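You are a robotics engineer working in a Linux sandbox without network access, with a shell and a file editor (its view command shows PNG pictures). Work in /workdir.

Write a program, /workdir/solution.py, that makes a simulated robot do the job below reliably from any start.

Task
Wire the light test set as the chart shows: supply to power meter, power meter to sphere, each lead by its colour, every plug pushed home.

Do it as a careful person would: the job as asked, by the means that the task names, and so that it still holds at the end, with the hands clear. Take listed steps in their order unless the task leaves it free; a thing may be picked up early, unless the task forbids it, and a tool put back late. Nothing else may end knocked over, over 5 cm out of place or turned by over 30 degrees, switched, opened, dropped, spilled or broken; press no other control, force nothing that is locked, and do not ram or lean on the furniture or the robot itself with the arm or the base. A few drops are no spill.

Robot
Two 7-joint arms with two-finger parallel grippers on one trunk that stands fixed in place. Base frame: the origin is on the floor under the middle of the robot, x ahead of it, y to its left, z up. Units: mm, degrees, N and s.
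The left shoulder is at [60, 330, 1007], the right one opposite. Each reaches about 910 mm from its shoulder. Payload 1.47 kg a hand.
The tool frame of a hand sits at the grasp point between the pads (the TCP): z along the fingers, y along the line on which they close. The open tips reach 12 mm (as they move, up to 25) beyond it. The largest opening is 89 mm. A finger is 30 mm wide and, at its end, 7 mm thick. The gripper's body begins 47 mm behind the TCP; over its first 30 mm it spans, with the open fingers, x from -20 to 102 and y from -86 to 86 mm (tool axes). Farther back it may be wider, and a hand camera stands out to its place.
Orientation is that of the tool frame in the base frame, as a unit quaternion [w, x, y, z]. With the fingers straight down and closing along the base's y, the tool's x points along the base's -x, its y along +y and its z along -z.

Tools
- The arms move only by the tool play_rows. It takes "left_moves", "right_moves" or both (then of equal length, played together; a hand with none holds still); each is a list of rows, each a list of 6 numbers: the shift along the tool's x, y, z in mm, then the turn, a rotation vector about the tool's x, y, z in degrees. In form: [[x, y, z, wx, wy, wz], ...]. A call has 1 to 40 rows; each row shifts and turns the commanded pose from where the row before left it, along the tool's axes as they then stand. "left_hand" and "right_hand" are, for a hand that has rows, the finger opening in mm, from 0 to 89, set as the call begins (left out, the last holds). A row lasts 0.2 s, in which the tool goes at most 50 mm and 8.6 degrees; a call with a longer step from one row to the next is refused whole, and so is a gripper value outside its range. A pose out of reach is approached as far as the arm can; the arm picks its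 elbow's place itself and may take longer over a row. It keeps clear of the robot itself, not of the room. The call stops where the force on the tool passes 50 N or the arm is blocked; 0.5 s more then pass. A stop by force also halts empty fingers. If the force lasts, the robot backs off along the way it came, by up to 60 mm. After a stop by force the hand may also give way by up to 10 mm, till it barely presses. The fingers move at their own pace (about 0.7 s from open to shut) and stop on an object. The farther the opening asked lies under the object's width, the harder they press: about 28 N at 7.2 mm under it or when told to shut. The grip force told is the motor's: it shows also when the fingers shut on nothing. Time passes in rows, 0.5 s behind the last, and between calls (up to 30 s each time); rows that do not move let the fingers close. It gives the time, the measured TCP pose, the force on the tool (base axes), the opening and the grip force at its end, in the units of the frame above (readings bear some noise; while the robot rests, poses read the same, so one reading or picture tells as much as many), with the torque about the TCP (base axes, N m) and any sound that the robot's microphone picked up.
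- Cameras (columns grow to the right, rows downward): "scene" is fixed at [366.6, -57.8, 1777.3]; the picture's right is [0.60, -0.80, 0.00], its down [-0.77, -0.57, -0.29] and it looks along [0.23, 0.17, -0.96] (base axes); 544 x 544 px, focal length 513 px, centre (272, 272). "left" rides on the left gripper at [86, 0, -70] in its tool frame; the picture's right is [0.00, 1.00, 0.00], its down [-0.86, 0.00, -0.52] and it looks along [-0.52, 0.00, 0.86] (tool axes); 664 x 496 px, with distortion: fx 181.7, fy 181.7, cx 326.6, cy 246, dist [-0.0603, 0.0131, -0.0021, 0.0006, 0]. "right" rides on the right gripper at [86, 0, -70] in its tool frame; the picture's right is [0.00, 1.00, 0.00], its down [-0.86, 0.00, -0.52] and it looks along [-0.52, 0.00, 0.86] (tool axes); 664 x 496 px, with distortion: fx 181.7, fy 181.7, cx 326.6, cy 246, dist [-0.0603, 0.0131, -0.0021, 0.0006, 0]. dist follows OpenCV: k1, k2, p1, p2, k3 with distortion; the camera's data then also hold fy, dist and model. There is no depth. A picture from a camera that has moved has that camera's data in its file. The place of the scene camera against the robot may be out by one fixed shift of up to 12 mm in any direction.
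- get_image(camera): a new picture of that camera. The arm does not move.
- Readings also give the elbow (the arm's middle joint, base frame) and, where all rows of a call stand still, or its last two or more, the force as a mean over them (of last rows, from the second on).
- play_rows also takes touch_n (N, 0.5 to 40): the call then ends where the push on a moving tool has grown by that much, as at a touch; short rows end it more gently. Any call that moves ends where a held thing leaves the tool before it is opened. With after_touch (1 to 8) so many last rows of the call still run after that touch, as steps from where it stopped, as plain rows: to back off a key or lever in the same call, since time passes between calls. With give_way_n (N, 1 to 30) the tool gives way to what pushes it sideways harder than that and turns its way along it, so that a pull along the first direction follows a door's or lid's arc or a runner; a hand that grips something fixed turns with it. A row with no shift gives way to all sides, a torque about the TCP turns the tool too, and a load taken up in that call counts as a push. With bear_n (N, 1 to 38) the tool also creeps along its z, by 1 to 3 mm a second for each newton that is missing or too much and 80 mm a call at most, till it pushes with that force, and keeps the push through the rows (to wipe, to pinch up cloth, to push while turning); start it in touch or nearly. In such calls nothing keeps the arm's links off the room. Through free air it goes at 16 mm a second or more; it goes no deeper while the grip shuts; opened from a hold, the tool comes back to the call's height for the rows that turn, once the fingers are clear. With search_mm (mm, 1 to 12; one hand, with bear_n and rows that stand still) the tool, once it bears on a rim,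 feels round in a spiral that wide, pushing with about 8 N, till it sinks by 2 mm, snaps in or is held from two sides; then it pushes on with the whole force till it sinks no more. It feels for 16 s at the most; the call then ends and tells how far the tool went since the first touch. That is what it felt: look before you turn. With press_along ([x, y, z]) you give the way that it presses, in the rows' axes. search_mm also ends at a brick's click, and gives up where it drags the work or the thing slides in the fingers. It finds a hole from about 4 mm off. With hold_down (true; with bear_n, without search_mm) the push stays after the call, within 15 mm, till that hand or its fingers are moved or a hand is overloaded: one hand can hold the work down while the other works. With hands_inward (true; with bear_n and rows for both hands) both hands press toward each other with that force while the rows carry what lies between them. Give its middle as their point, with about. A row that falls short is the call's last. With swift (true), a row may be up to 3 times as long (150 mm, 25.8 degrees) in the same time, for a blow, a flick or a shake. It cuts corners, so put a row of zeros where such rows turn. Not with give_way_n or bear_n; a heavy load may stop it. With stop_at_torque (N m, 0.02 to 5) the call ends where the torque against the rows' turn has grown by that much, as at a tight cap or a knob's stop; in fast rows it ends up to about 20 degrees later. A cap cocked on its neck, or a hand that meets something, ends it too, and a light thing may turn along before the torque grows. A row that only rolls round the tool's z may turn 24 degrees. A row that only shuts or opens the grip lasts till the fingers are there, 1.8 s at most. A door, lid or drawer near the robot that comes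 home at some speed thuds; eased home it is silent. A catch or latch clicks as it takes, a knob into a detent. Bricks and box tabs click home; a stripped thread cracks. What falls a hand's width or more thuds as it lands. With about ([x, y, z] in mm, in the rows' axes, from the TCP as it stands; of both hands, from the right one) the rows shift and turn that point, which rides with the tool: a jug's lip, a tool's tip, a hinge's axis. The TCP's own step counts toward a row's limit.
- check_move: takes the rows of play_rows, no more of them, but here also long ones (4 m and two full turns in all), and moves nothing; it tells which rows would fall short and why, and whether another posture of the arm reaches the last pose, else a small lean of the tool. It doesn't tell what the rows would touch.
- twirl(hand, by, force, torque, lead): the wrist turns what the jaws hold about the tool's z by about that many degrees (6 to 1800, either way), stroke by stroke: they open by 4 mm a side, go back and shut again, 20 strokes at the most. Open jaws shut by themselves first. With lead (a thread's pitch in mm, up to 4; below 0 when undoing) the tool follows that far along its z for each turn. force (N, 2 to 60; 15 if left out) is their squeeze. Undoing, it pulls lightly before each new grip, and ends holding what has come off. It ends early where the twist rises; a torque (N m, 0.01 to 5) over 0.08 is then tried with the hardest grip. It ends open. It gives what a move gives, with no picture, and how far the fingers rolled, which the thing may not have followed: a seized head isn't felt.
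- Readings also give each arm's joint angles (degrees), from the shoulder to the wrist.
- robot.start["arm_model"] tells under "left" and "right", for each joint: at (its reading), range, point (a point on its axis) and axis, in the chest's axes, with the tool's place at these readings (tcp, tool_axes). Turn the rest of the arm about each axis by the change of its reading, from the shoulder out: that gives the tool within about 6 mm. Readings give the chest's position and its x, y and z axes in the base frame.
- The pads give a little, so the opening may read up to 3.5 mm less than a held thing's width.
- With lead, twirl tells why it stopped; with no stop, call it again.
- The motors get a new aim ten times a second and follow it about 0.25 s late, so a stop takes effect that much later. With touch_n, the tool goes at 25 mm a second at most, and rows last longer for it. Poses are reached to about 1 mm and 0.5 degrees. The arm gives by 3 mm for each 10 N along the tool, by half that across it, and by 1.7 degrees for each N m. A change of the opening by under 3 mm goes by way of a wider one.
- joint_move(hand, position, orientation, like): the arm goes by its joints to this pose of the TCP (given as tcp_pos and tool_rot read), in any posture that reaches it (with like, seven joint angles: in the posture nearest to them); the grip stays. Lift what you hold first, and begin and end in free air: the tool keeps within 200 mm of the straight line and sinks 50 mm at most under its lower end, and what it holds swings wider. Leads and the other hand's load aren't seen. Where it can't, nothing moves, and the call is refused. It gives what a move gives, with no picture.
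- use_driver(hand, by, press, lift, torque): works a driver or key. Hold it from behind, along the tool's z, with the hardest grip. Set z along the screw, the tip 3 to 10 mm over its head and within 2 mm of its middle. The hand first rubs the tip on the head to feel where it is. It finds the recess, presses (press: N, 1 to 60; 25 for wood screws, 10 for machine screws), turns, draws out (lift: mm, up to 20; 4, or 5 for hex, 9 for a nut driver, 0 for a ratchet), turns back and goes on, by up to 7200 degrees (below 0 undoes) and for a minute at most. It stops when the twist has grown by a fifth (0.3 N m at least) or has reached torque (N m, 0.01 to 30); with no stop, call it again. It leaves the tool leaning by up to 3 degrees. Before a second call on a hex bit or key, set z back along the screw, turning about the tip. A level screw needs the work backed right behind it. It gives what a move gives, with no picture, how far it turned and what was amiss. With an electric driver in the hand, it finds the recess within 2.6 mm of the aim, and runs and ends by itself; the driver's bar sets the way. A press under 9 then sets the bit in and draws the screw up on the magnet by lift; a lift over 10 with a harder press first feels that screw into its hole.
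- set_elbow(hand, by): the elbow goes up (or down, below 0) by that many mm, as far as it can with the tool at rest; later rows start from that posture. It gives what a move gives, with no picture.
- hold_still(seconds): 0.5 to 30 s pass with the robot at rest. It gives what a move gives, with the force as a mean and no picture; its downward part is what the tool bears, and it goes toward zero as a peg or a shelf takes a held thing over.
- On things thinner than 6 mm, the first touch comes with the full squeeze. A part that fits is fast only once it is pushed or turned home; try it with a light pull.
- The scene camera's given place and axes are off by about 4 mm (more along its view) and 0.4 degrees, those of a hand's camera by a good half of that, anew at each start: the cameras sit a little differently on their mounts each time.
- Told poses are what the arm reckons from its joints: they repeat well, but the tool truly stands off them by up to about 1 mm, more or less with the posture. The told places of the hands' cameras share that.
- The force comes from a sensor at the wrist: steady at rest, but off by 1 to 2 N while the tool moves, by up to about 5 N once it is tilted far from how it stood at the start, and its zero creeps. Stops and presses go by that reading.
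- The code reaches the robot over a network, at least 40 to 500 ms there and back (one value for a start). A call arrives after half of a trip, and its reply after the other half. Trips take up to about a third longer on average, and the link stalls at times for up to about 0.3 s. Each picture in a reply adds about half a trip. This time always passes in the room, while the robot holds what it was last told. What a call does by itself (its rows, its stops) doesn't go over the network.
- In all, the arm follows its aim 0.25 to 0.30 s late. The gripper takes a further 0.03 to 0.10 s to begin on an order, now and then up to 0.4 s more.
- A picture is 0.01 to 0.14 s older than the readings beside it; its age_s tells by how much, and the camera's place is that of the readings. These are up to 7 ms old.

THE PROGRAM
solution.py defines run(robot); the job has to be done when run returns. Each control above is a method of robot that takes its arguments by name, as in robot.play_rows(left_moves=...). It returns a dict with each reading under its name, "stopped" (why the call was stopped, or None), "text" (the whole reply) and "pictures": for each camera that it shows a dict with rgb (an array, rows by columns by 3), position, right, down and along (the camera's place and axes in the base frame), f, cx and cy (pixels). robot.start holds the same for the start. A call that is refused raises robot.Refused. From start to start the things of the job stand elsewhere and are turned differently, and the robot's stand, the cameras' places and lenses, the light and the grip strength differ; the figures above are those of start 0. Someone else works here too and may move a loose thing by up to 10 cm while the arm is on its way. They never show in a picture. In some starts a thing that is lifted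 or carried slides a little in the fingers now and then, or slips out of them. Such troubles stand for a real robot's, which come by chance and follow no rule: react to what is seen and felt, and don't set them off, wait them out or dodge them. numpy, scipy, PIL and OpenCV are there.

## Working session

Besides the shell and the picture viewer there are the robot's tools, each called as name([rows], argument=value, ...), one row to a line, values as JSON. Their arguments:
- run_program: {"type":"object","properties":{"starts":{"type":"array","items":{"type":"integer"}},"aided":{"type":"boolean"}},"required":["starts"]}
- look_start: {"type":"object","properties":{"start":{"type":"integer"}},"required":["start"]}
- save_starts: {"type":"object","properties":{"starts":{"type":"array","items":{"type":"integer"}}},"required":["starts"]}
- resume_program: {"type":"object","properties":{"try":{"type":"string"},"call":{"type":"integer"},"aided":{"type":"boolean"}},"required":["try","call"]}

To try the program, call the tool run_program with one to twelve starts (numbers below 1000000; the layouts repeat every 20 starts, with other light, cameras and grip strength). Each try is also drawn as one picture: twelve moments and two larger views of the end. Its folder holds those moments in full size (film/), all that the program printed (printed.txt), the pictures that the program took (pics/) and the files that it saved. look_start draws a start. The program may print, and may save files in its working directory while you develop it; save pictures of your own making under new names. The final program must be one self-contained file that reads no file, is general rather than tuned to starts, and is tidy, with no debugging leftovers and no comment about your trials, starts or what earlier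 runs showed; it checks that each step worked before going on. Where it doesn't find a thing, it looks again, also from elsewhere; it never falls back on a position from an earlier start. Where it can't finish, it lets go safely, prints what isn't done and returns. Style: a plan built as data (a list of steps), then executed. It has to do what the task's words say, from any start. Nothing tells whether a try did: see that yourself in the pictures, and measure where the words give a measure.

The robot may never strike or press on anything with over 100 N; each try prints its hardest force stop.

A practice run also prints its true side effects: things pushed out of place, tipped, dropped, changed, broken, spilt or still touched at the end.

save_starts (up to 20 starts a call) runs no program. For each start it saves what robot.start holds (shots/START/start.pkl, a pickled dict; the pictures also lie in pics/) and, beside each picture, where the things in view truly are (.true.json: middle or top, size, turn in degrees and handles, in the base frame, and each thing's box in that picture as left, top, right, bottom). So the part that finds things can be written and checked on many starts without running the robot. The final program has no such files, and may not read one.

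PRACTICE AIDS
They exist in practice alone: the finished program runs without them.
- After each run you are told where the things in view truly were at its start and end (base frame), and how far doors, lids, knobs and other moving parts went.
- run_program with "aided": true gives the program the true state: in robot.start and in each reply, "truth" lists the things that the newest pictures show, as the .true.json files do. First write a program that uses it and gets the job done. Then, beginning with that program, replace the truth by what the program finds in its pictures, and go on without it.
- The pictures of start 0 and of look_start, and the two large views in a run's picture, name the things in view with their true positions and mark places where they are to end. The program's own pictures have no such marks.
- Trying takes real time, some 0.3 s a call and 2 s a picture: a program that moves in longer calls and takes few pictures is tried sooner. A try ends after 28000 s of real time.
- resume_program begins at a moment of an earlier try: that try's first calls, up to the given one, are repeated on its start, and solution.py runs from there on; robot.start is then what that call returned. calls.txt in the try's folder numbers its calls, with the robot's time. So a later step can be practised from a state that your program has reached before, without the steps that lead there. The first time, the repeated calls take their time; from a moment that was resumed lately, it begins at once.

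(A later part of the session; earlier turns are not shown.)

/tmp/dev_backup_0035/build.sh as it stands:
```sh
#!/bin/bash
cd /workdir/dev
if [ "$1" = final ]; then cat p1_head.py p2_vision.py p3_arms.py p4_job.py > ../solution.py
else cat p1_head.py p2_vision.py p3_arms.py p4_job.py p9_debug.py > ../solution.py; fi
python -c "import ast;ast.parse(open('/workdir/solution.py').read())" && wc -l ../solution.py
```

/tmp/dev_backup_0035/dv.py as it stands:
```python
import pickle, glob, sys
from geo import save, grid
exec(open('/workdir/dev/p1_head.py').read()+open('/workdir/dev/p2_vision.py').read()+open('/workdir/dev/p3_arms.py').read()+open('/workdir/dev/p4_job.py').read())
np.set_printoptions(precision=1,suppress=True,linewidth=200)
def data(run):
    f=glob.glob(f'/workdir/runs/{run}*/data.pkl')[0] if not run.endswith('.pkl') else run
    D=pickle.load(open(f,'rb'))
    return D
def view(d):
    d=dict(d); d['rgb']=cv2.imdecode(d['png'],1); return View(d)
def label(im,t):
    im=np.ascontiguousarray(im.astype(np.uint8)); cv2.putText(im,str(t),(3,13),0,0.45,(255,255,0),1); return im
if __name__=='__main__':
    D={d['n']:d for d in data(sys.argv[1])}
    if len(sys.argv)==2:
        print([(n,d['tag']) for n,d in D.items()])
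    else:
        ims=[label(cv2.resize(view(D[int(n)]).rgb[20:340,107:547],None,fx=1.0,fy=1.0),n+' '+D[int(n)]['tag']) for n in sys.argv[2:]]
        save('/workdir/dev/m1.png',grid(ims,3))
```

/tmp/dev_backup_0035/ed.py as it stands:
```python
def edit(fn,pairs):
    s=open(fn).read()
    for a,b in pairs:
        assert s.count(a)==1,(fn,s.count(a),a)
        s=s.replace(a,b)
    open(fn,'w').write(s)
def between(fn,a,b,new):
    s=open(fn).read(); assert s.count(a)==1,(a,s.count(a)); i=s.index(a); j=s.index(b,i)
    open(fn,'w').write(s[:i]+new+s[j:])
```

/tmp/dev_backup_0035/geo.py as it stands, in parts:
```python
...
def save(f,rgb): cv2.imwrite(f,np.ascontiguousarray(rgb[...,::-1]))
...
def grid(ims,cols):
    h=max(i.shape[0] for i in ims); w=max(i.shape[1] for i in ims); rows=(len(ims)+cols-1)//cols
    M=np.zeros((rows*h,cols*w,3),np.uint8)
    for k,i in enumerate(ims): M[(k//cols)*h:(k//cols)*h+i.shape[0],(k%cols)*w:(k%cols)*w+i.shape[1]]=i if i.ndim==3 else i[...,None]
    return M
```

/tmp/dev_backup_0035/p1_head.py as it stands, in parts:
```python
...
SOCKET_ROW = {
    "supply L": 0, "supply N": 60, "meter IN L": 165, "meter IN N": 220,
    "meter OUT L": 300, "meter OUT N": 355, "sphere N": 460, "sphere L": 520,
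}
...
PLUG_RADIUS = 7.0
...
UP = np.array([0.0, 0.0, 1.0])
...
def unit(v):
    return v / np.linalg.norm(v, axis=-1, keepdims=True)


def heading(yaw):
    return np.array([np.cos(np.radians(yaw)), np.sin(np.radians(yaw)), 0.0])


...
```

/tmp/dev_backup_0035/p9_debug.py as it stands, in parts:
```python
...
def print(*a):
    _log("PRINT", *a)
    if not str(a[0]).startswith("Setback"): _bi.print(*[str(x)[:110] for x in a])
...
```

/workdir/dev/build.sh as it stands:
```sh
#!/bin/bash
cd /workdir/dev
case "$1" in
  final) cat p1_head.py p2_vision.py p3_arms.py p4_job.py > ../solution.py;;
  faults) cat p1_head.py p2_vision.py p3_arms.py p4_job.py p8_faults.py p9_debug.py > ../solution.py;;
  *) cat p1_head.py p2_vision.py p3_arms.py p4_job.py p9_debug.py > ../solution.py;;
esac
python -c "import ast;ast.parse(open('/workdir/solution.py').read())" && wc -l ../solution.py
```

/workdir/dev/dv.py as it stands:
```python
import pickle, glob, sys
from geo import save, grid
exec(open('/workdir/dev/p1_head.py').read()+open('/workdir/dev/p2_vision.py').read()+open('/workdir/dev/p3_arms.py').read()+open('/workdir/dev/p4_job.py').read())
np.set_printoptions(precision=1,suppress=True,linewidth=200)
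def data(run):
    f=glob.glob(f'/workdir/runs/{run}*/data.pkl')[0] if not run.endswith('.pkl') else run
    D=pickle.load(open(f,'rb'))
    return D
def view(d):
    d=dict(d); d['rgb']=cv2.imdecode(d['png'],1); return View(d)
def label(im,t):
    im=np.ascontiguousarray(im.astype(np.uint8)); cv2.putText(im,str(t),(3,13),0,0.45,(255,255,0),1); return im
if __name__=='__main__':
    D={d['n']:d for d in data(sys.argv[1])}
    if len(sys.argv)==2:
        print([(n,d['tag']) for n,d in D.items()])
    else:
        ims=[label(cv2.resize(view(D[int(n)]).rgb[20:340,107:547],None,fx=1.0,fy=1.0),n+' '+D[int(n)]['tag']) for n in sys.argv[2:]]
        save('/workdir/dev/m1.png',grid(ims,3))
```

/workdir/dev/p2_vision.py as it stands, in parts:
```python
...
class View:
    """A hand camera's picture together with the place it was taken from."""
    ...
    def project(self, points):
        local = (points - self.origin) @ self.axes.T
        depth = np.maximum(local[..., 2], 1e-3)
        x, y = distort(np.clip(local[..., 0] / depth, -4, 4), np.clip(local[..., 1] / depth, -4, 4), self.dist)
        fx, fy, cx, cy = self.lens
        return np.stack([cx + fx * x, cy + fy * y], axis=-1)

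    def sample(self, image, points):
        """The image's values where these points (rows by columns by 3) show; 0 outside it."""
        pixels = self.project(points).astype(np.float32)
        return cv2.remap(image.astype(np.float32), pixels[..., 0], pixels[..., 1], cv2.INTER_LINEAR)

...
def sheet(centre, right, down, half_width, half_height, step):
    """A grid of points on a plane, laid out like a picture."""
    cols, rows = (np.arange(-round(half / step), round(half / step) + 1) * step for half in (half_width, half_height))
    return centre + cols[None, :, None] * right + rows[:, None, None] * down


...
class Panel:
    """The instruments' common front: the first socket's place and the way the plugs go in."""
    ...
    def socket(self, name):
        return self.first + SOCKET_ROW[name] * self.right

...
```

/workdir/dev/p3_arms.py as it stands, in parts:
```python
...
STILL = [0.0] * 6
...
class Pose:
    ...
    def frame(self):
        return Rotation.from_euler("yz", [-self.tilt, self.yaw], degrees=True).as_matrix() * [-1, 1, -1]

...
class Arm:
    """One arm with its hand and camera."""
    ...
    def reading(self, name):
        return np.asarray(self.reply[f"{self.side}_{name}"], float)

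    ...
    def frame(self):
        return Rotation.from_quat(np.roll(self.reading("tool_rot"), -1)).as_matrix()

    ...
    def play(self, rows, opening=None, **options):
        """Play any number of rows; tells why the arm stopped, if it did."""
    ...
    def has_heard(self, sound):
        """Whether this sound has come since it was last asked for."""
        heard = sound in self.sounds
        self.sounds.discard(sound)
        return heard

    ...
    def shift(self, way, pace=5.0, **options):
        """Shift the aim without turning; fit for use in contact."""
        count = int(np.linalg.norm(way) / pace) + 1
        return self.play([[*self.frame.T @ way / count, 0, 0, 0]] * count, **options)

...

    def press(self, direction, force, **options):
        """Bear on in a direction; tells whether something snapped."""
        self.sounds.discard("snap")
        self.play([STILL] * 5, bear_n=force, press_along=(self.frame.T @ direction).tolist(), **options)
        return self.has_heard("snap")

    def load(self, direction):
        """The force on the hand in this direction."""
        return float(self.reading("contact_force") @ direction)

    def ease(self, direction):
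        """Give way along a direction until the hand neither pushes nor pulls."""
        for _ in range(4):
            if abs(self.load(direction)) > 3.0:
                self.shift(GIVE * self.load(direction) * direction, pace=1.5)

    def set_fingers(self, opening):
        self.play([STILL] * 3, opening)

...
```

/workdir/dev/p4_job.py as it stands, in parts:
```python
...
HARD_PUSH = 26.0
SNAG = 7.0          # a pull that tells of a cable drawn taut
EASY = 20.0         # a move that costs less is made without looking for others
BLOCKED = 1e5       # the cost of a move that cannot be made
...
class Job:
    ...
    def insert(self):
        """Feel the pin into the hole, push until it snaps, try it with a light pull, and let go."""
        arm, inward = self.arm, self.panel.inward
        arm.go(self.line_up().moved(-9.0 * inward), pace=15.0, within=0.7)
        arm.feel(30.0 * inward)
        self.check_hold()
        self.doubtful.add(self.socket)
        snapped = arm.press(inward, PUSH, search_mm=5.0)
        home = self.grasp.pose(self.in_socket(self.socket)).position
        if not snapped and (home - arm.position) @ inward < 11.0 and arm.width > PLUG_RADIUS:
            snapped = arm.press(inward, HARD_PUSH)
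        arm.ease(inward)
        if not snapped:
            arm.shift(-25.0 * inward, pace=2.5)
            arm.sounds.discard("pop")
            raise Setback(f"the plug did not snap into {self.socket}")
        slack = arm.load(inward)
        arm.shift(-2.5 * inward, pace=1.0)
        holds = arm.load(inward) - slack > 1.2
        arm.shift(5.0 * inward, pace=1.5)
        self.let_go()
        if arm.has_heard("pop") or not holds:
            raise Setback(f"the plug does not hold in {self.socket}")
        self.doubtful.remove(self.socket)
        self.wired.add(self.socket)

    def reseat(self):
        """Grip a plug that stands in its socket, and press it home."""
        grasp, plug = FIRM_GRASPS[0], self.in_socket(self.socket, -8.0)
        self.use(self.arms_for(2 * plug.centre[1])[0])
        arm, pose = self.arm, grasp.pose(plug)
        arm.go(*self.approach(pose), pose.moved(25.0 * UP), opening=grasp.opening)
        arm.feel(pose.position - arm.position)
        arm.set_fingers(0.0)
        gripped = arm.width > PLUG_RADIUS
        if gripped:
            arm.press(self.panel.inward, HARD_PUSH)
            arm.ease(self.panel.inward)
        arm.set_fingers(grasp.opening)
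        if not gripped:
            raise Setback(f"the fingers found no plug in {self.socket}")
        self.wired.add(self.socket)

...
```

resume_program(try="019_start105", call=317)

```text
start 105: the program ran to its end; ended at 574 s after 3 calls; force stops 0; side effects: lab lead blue b is still touched; picture: runs/020_start105/film.png
truly, at the start (base frame, mm): red lead middle [401.0, 114.0, 742.0]; red plug middle [511.0, 172.0, 747.0], turned -86.0 degrees; red plug middle [518.0, 72.0, 747.0], turned -86.0 degrees; black lead middle [364.0, -49.0, 743.0]; black plug middle [470.0, 15.0, 747.0], turned -82.0 degrees; black plug middle [483.0, -84.0, 747.0], turned -82.0 degrees; yellow lead middle [397.0, -115.0, 742.0]; yellow plug middle [520.0, -133.0, 747.0], turned -122.0 degrees; yellow plug middle [467.0, -218.0, 747.0], turned -122.0 degrees; blue lead middle [405.0, -377.0, 742.0]; blue plug middle [514.0, -316.0, 747.0], turned -85.0 degrees; blue plug middle [523.0, -416.0, 747.0], turned -85.0 degrees
truly, at the end (base frame, mm): red lead middle [494.0, 79.0, 760.0]; red plug middle [602.0, 160.0, 780.0], turned -90.0 degrees; red plug middle [602.0, -5.0, 780.0], turned -90.0 degrees; black lead middle [493.0, 22.0, 760.0]; black plug middle [602.0, 100.0, 780.0], turned -90.0 degrees; black plug middle [602.0, -60.0, 780.0], turned -90.0 degrees; yellow lead middle [502.0, -250.0, 759.0]; yellow plug middle [602.0, -140.0, 780.0], turned -90.0 degrees; yellow plug middle [602.0, -360.0, 780.0], turned -90.0 degrees; blue lead middle [447.0, -200.0, 774.0]; blue plug middle [442.0, -315.0, 747.0], turned 26.0 degrees; blue plug middle [602.0, -195.0, 781.0], turned -90.0 degrees; wiring chart middle [919.0, -10.0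, 943.0], turned -90.0 degrees
start [ 585.4 -194.7  804.4] [-0.7 -0.5 -1.4] 13.6 set() stopped in row 5 (right hand): it sank and bears again, or is held from two sides; the commanded pose is now the measured one
wiggle [ 596.2 -194.7  800.5] [-24.9  -4.8   1.7] 13.9 {'heard', 'snap'} None
eased [ 595.9 -194.7  800.1] [-2.6 -0.3 -6. ] 13.9 {'heard', 'snap'} None
```

```bash
cd /workdir/dev && python - <<'EOF'
from ed import *
between('p3_arms.py',"    def press(self","    def load(self",'''    def press(self, direction, force, wiggle=0.0, **options):
        """Bear on in a level direction, wiggling round it by so much; tells whether something snapped."""
        rows = [STILL] * 5
        if wiggle:
            ring = [np.cos(turn) * np.cross(direction, UP) + np.sin(turn) * UP for turn in np.arange(13) * np.pi / 4]
            rows += [[*self.frame.T @ way, 0, 0, 0] for way in wiggle * np.diff([0 * UP, *ring, 0 * UP], axis=0)]
        self.sounds.discard("snap")
        self.play(rows, bear_n=force, press_along=(self.frame.T @ direction).tolist(), **options)
        return self.has_heard("snap")

''')
edit('p4_job.py',[
("""        if not snapped and (home - arm.position) @ inward < 11.0 and arm.width > PLUG_RADIUS:
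            snapped = arm.press(inward, HARD_PUSH)
""","""        for wiggle in (0.0, WIGGLE):
            if not snapped and (home - arm.position) @ inward < 11.0 and arm.width > PLUG_RADIUS:
                snapped = arm.press(inward, HARD_PUSH, wiggle)
"""),
("""            arm.press(self.panel.inward, HARD_PUSH)
""","""            arm.press(self.panel.inward, HARD_PUSH, WIGGLE)
"""),
("""EASY = 20.0 ""","""WIGGLE = 1.2        # frees a pin that binds in its socket
EASY = 20.0 """),
])
EOF
cat p1_head.py p2_vision.py p3_arms.py > ../solution.py; cat >> ../solution.py <<'EOF'

def run(robot):
    np.set_printoptions(precision=1, suppress=True)
    arm = Arm(robot, "right")
    inward = heading(0)
    show = lambda t: print(t, arm.position, arm.reading("contact_force"), arm.width, arm.sounds, arm.reply["stopped"])
    for wiggle in (0.0, 1.2):
        snapped = arm.press(inward, 26.0, wiggle)
        show(f"wiggle {wiggle} {snapped}")
        if snapped: break
    arm.ease(inward)
    slack = arm.load(inward)
    arm.shift(-2.5 * inward, pace=1.0)
    print("pull", arm.load(inward) - slack)
    arm.shift(5.0 * inward, pace=1.5)
    show("end")
    arm.set_fingers(26)
    arm.shift(80 * UP)
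EOF
```

```text
(no output)
```

resume_program(try="019_start105", call=317)

```text
start 105: the program ran to its end; ended at 584 s after 8 calls; force stops 0; side effects: none; picture: runs/021_start105/film.png
truly, at the start (base frame, mm): red lead middle [401.0, 114.0, 742.0]; red plug middle [511.0, 172.0, 747.0], turned -86.0 degrees; red plug middle [518.0, 72.0, 747.0], turned -86.0 degrees; black lead middle [364.0, -49.0, 743.0]; black plug middle [470.0, 15.0, 747.0], turned -82.0 degrees; black plug middle [483.0, -84.0, 747.0], turned -82.0 degrees; yellow lead middle [397.0, -115.0, 742.0]; yellow plug middle [520.0, -133.0, 747.0], turned -122.0 degrees; yellow plug middle [467.0, -218.0, 747.0], turned -122.0 degrees; blue lead middle [405.0, -377.0, 742.0]; blue plug middle [514.0, -316.0, 747.0], turned -85.0 degrees; blue plug middle [523.0, -416.0, 747.0], turned -85.0 degrees
truly, at the end (base frame, mm): red lead middle [494.0, 79.0, 760.0]; red plug middle [602.0, 160.0, 780.0], turned -90.0 degrees; red plug middle [602.0, -5.0, 780.0], turned -90.0 degrees; black lead middle [493.0, 22.0, 760.0]; black plug middle [602.0, 100.0, 780.0], turned -90.0 degrees; black plug middle [602.0, -60.0, 780.0], turned -90.0 degrees; yellow lead middle [502.0, -250.0, 759.0]; yellow plug middle [602.0, -140.0, 780.0], turned -90.0 degrees; yellow plug middle [602.0, -360.0, 780.0], turned -90.0 degrees; blue lead middle [448.0, -201.0, 773.0]; blue plug middle [442.0, -315.0, 747.0], turned 26.0 degrees; blue plug middle [602.0, -195.0, 780.0], turned -90.0 degrees; wiring chart middle [919.0, -10.0, 943.0], turned -90.0 degrees
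wiggle 0.0 False [ 588.1 -194.4  803.1] [-23.7  -6.2   5. ] 13.6 set() None
wiggle 1.2 True [ 596.6 -194.7  800.4] [-26.3  -6.8   2.3] 13.9 {'heard'} None
pull 5.1
end [ 596.4 -194.9  800.2] [-7.  -1.  -8.6] 13.9 {'heard'} None
```

resume_program(try="019_start105", call=483)

```text
start 105: the program ran to its end; ended at 799 s after 8 calls; force stops 0; side effects: none; picture: runs/022_start105/film.png
truly, at the start (base frame, mm): red lead middle [401.0, 114.0, 742.0]; red plug middle [511.0, 172.0, 747.0], turned -86.0 degrees; red plug middle [518.0, 72.0, 747.0], turned -86.0 degrees; black lead middle [364.0, -49.0, 743.0]; black plug middle [470.0, 15.0, 747.0], turned -82.0 degrees; black plug middle [483.0, -84.0, 747.0], turned -82.0 degrees; yellow lead middle [397.0, -115.0, 742.0]; yellow plug middle [520.0, -133.0, 747.0], turned -122.0 degrees; yellow plug middle [467.0, -218.0, 747.0], turned -122.0 degrees; blue lead middle [405.0, -377.0, 742.0]; blue plug middle [514.0, -316.0, 747.0], turned -85.0 degrees; blue plug middle [523.0, -416.0, 747.0], turned -85.0 degrees
truly, at the end (base frame, mm): red lead middle [494.0, 79.0, 760.0]; red plug middle [602.0, 160.0, 780.0], turned -90.0 degrees; red plug middle [602.0, -5.0, 780.0], turned -90.0 degrees; black lead middle [493.0, 22.0, 760.0]; black plug middle [602.0, 100.0, 780.0], turned -90.0 degrees; black plug middle [602.0, -60.0, 780.0], turned -90.0 degrees; yellow lead middle [502.0, -250.0, 759.0]; yellow plug middle [602.0, -140.0, 780.0], turned -90.0 degrees; yellow plug middle [602.0, -360.0, 780.0], turned -90.0 degrees; blue lead middle [504.0, -255.0, 769.0]; blue plug middle [602.0, -300.0, 780.0], turned -90.0 degrees; blue plug middle [602.0, -195.0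, 780.0], turned -90.0 degrees; wiring chart middle [919.0, -10.0, 943.0], turned -90.0 degrees
wiggle 0.0 False [ 585.3 -194.1  804.2] [-25.3  -7.4   5. ] 13.9 set() None
wiggle 1.2 True [ 592.5 -194.6  801.9] [-26.5  -6.3   2.3] 13.9 {'heard'} None
pull 5.199999999999999
end [ 592.3 -194.8  801.7] [-8.2 -2.2 -6.9] 13.9 {'heard'} None
```

```bash
cd /workdir/dev && ./build.sh && cat > t_chart.py <<'EOF'
from t_room import *
ims=[]
runs=sorted(glob.glob('/workdir/runs/016_*')+glob.glob('/workdir/runs/017_start7*'),key=lambda r:int(r.split('start')[1]))
for r in runs:
    D=pickle.load(open(r+'/data.pkl','rb')); d0=[d for d in D if 'first' in d][-1]; P=Panel(d0['first'],d0['yaw'])
    im=cv2.imread(r+'/film/00_0s.png')[...,::-1]
    ims.append(im)
print(ims[0].shape, sorted(os.listdir(runs[0]+'/pics'))[:8])
EOF
python t_chart.py; ls /workdir /workdir/shots | head -50 | tr '\n' ' '; cat /workdir/shots/1/pics/000_scene.true.json | python -c "
import json,sys
for t in json.load(sys.stdin): print(t if 'chart' in str(t) else '',end='')"
```

```text
1429 ../solution.py
(400, 640, 3) ['000_left.json', '000_left.png', '000_right.json', '000_right.png', '000_scene.json', '000_scene.png', '006_left.json', '006_left.png']
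/workdir: dev pics runs shots solution.py start0  /workdir/shots: 0 1 10 11 12 13 14 15 16 17 18 19 2 3 4 5 6 7 8 9 
```

```bash
cd /workdir/dev && cat > t_chart.py <<'EOF'
from t_room import *
import json
ims=[]
runs=sorted(glob.glob('/workdir/runs/016_*')+glob.glob('/workdir/runs/017_start7*'),key=lambda r:int(r.split('start')[1]))
for r in runs:
    D=pickle.load(open(r+'/data.pkl','rb')); d0=[d for d in D if 'first' in d][-1]; P=Panel(d0['first'],d0['yaw'])
    j=json.load(open(r+'/pics/000_scene.json')); j['rgb']=cv2.imread(r+'/pics/000_scene.png')[...,::-1]
    v=View(j)
    c=np.array([P.first[0]+304-5,P.first[1]-170,943.]); 
    down=unit(np.array([-0.5,0,-0.87]))
    pts=sheet(c,heading(-90),down,240,190,1.5)
    ims.append(label(v.sample(v.rgb,pts),r[-2:]))
save('/workdir/dev/m1.png',grid(ims,5))
EOF
python t_chart.py
```

```text
(no output)
```

View /workdir/dev/m1.png

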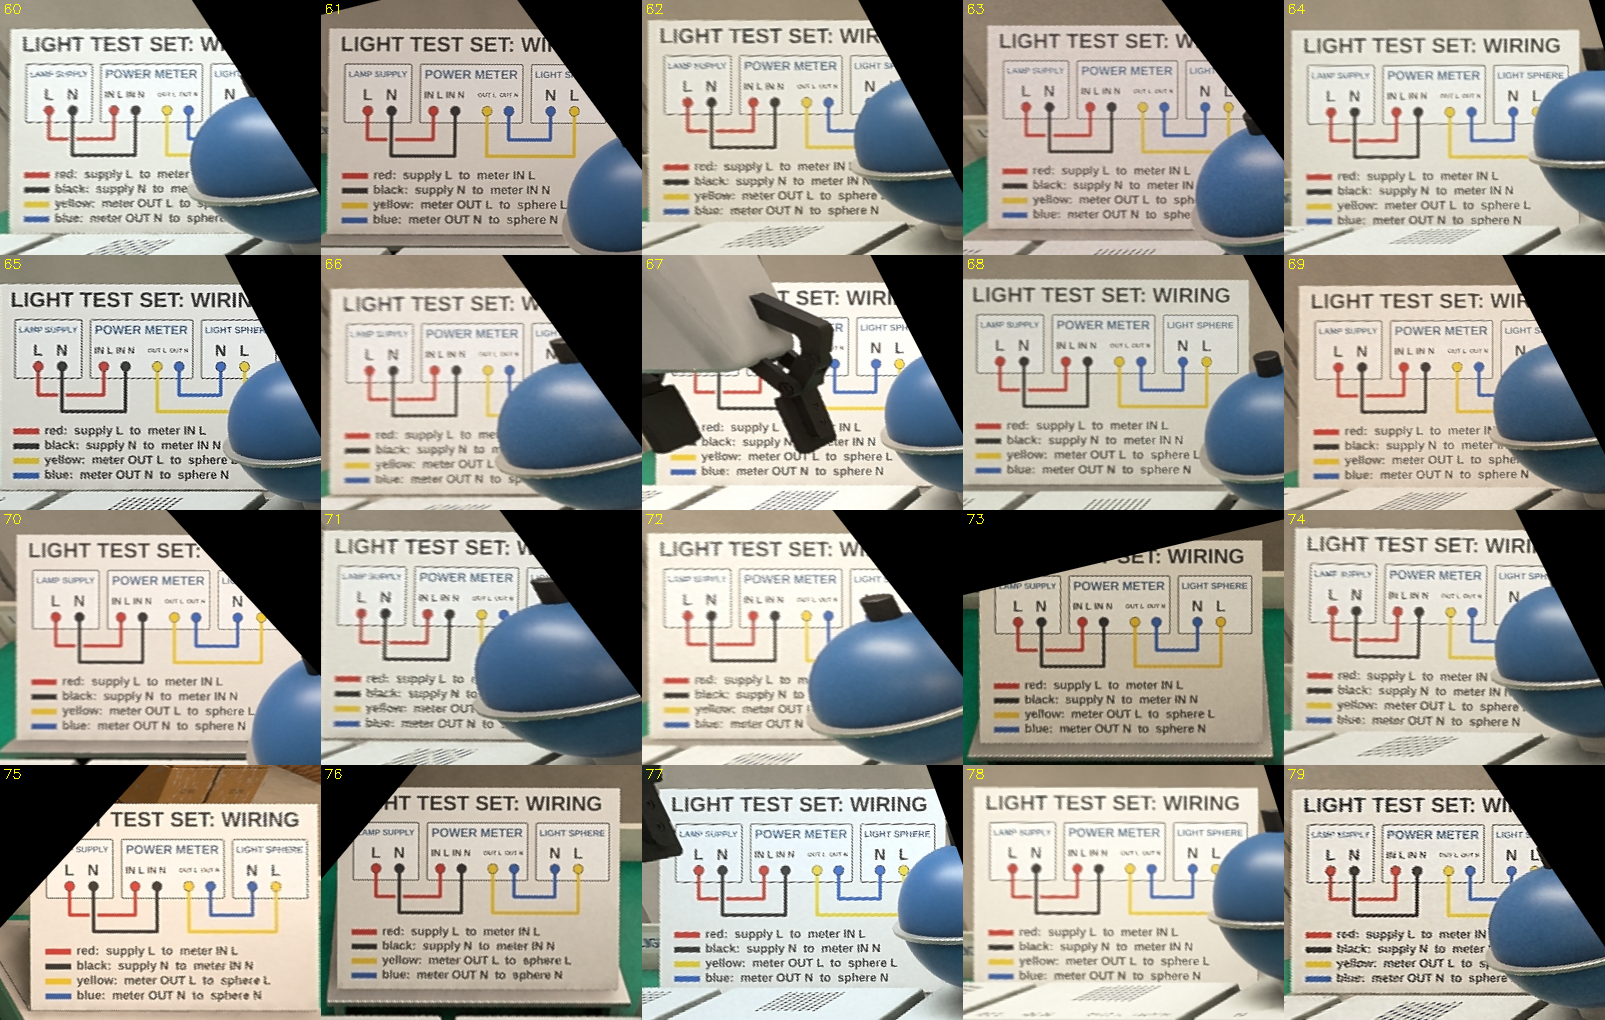

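```bash
cd /workdir/dev && cat > t_lab.py <<'EOF'
from t_room import *
ims=[]
runs=sorted(glob.glob('/workdir/runs/016_*')+glob.glob('/workdir/runs/017_start7*'),key=lambda r:int(r.split('start')[1]))
for r in runs:
    D=pickle.load(open(r+'/data.pkl','rb')); d0=[d for d in D if 'first' in d][-1]; P=Panel(d0['first'],d0['yaw'])
    tiles=[]
    for s in SOCKET_ROW:
        d=[d for d in D if d['tag']=='line_up' and d['socket']==s]
        cand=[d for d in D if d['tag'] in('look_down','find_sockets','line_up')]
        def q(d):
            o=d['position']-P.socket(s); v=View.__new__(View); v.origin=d['position']; v.axes=np.array([d['right'],d['down'],d['along']]); v.lens=(d['f'],d['fy'],d['cx'],d['cy']); v.dist=d['dist']
            px=v.project(P.socket(s)+22*UP)
            hidden=px[1]>250 and (abs(px[0]-327)<(130 if d['tag']=='find_sockets' else 62)) or px[1]>330
            return -1 if hidden else -o[0]/np.linalg.norm(o)**2
        d=max(cand,key=q); v=view(d)
        t=v.sample(v.rgb,sheet(P.socket(s)+14*UP,P.right,-UP,26,22,0.55)); tiles.append(np.clip(t*200/np.percentile(t,80),0,255))
    ims.append(label(np.hstack(tiles),r[-2:]))
save('/workdir/dev/m1.png',grid(ims,2))
EOF
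python t_lab.py
```

```text
(no output)
```

View /workdir/dev/m1.png

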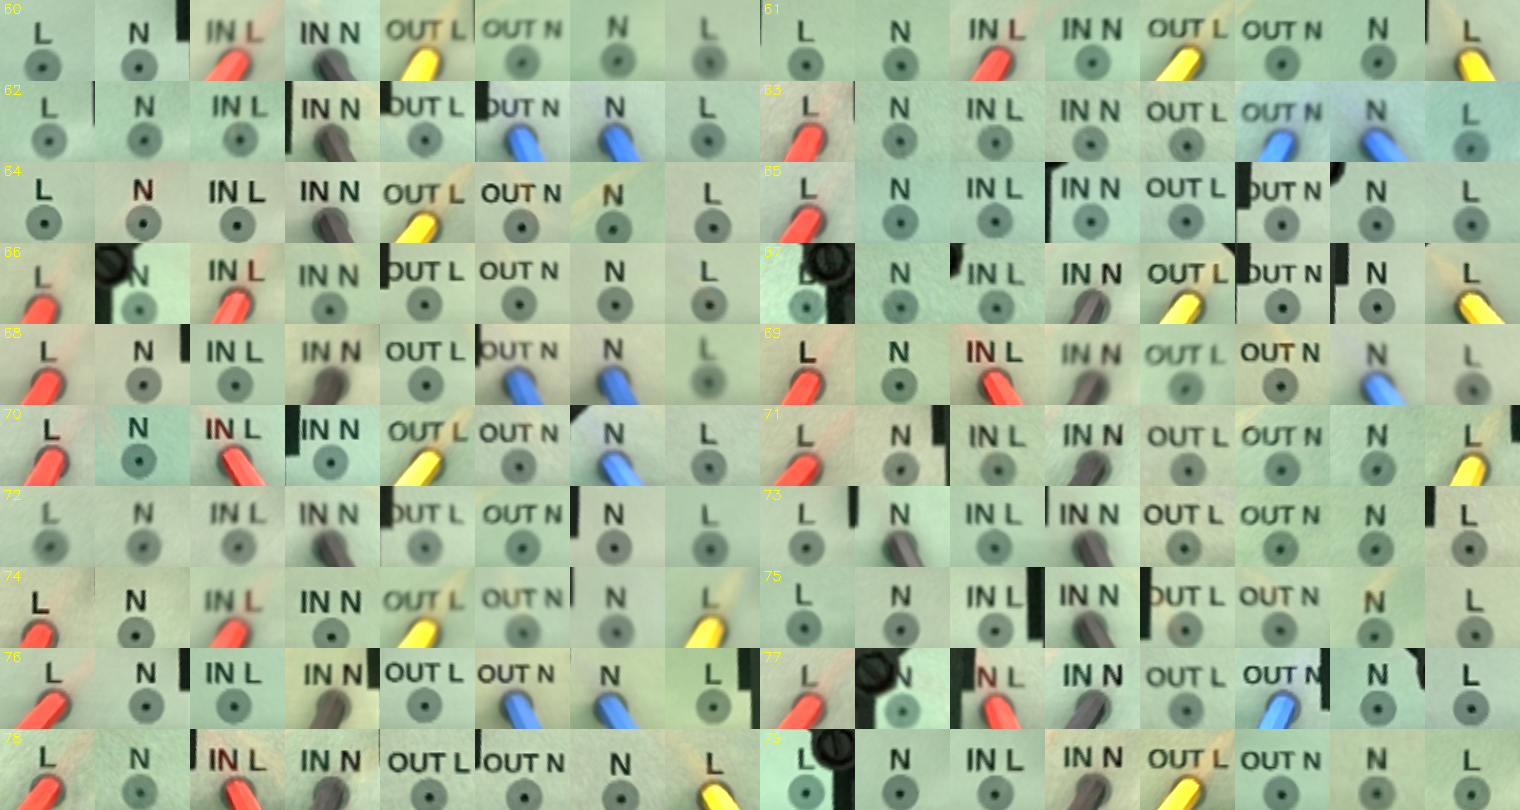

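```bash
cd /workdir/dev && ./build.sh final && python - <<'EOF'
import ast,re,collections
s=open('/workdir/solution.py').read(); t=ast.parse(s)
print('long',[(i+1,len(l)) for i,l in enumerate(s.splitlines()) if len(l)>120], 'trail',[i+1 for i,l in enumerate(s.splitlines()) if l!=l.rstrip()])
uses=collections.Counter()
for n in ast.walk(t):
    if isinstance(n,ast.Name) and isinstance(n.ctx,ast.Load): uses[n.id]+=1
    if isinstance(n,ast.Attribute) and isinstance(n.ctx,ast.Load): uses[n.attr]+=1
defs=[]
for n in ast.walk(t):
    if isinstance(n,(ast.FunctionDef,ast.ClassDef)): defs.append(n.name)
    if isinstance(n,ast.Name) and isinstance(n.ctx,ast.Store): defs.append(n.id)
    if isinstance(n,ast.Attribute) and isinstance(n.ctx,ast.Store): defs.append(n.attr)
    if isinstance(n,(ast.Import,ast.ImportFrom)): defs+=[a.asname or a.name for a in n.names]
print('unused',sorted({d for d in defs if not uses[d]}))
for f in ast.walk(t):
    if isinstance(f,ast.FunctionDef):
        loads={n.id for n in ast.walk(f) if isinstance(n,ast.Name) and isinstance(n.ctx,ast.Load)}
        st={n.id for n in ast.walk(f) if isinstance(n,ast.Name) and isinstance(n.ctx,ast.Store)}|{a.arg for a in f.args.args}
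        u=st-loads-{'_','self'}
        if u: print(f.name,u)
print(re.findall(r'.*(?:open\(|pickle|truth|start \d|trial|TODO|debug|print\().*',s))
print([ (f.name,f.end_lineno-f.lineno) for f in ast.walk(t) if isinstance(f,ast.FunctionDef) and f.end_lineno-f.lineno>24])
EOF
grep -n '#' /workdir/solution.py | sed -E 's/^([0-9]+):.*# /\1 /' | cut -c1-130; sed -n 78,84p /workdir/solution.py
```

```text
1324 ../solution.py
long [] trail []
unused ['_', '__init__', 'run']
['                print(f"Setback: {setback}.")', '            print(f"Not done: {\'; \'.join(left.name for left in PLAN[number:])}.")', '    print("All four leads are wired as the chart shows.")']
[('find_plugs', 27), ('insert', 25)]
21 ---------------------------------------------------------------- the test set
23 The chart, in the task's two stages: (colour, left socket, right socket).
30 The sockets from left to right, with their distance from the first one.
35 over the bench, as are the next two
38 behind the sockets
43 A plug, measured along its axis from the middle of its body towards the pin.
52 A finger.
53 beyond the TCP, with the gripper nearly shut
56 Two corners of the box that a wide open finger looks like, in the tool's axes; y counts from the opening.
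59 The leads' colours, as log(red / green) and log(blue / green).
81 ---------------------------------------------------------------------- vision
83 the fingers begin at least this many rows under a picture's centre
163 A bright colour's blurred rim passes through grey.
522 ------------------------------------------------------------------------ arms
525 of the left hand; the right one mirrors it
526 elbow out, so the wrist can turn
528 mm by which a held plug yields for each N
563 of the camera, in the tool's axes
564 heard, and not yet attended to
710 ---------------------------------------------------------------------- grasps
712 a plug is carried this far over the bench, above all cables
713 the TCP's height over the bench between plugs
714 from the pin's tip to the socket, while lining up
715 so many points of a grasp's room may seem taken by noise
717 Points on the outside of the gripper, its camera and the wrist, in the tool's axes.
737 the pads' middle on the plug's axis
738 the fingertips' height over the bench
739 of what is held
740 the hand's heading less the plug's
755 Holds firm enough to push a plug home, best first.
758 Holds that pass over cables on the bench, good for laying a plug down elsewhere.
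761 A hold on the cable, for towing a plug out from under others.
772 how far it is drawn back on the bench before it is lifted
786 --------------------------------------------------------------------- the job
788 N, as are the next two
790 a pull that tells of a cable drawn taut
791 frees a pin that binds in its socket
792 a move that costs less is made without looking for others
793 the cost of a move that cannot be made
794 a plug that sits farther off in the fingers is taken anew; 1 mm more for each setback
803 the one at work; the other rests
805 its height
806 the heights at which the fingers have felt it
807 sockets whose plugs are home
808 sockets in which a plug may stand without being home
809 colour: where its loose plugs were
810 by socket
811 the moves so far
812 the one being worked for
813 how something is being held
815 Getting about
858 Finding things
924 Choosing what to do
1012 A wrist turns farther outward than inward, so the heading counts as well as the place.
1100 Handling a lead
1159 A cable that has caught on a finger drops off when the hand gives way to it.
1281 -------------------------------------------------------------------- the plan
    return (angle + 180.0) % 360.0 - 180.0


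# ---------------------------------------------------------------------- vision

FINGER_ROW = 8    # the fingers begin at least this many rows under a picture's centre
```

```bash
cd /workdir && cp solution.py dev/final_candidate_1.py && md5sum solution.py && tail -12 solution.py
```

```text
49f872632eb09bf003b6ef08e5369d73  solution.py
    Step("clear the hands", Job.clear_away),
]


def run(robot):
    job = Job(robot)
    for number, step in enumerate(PLAN):
        if not step.carry_out(job):
            job.recover()
            print(f"Not done: {'; '.join(left.name for left in PLAN[number:])}.")
            return
    print("All four leads are wired as the chart shows.")
```

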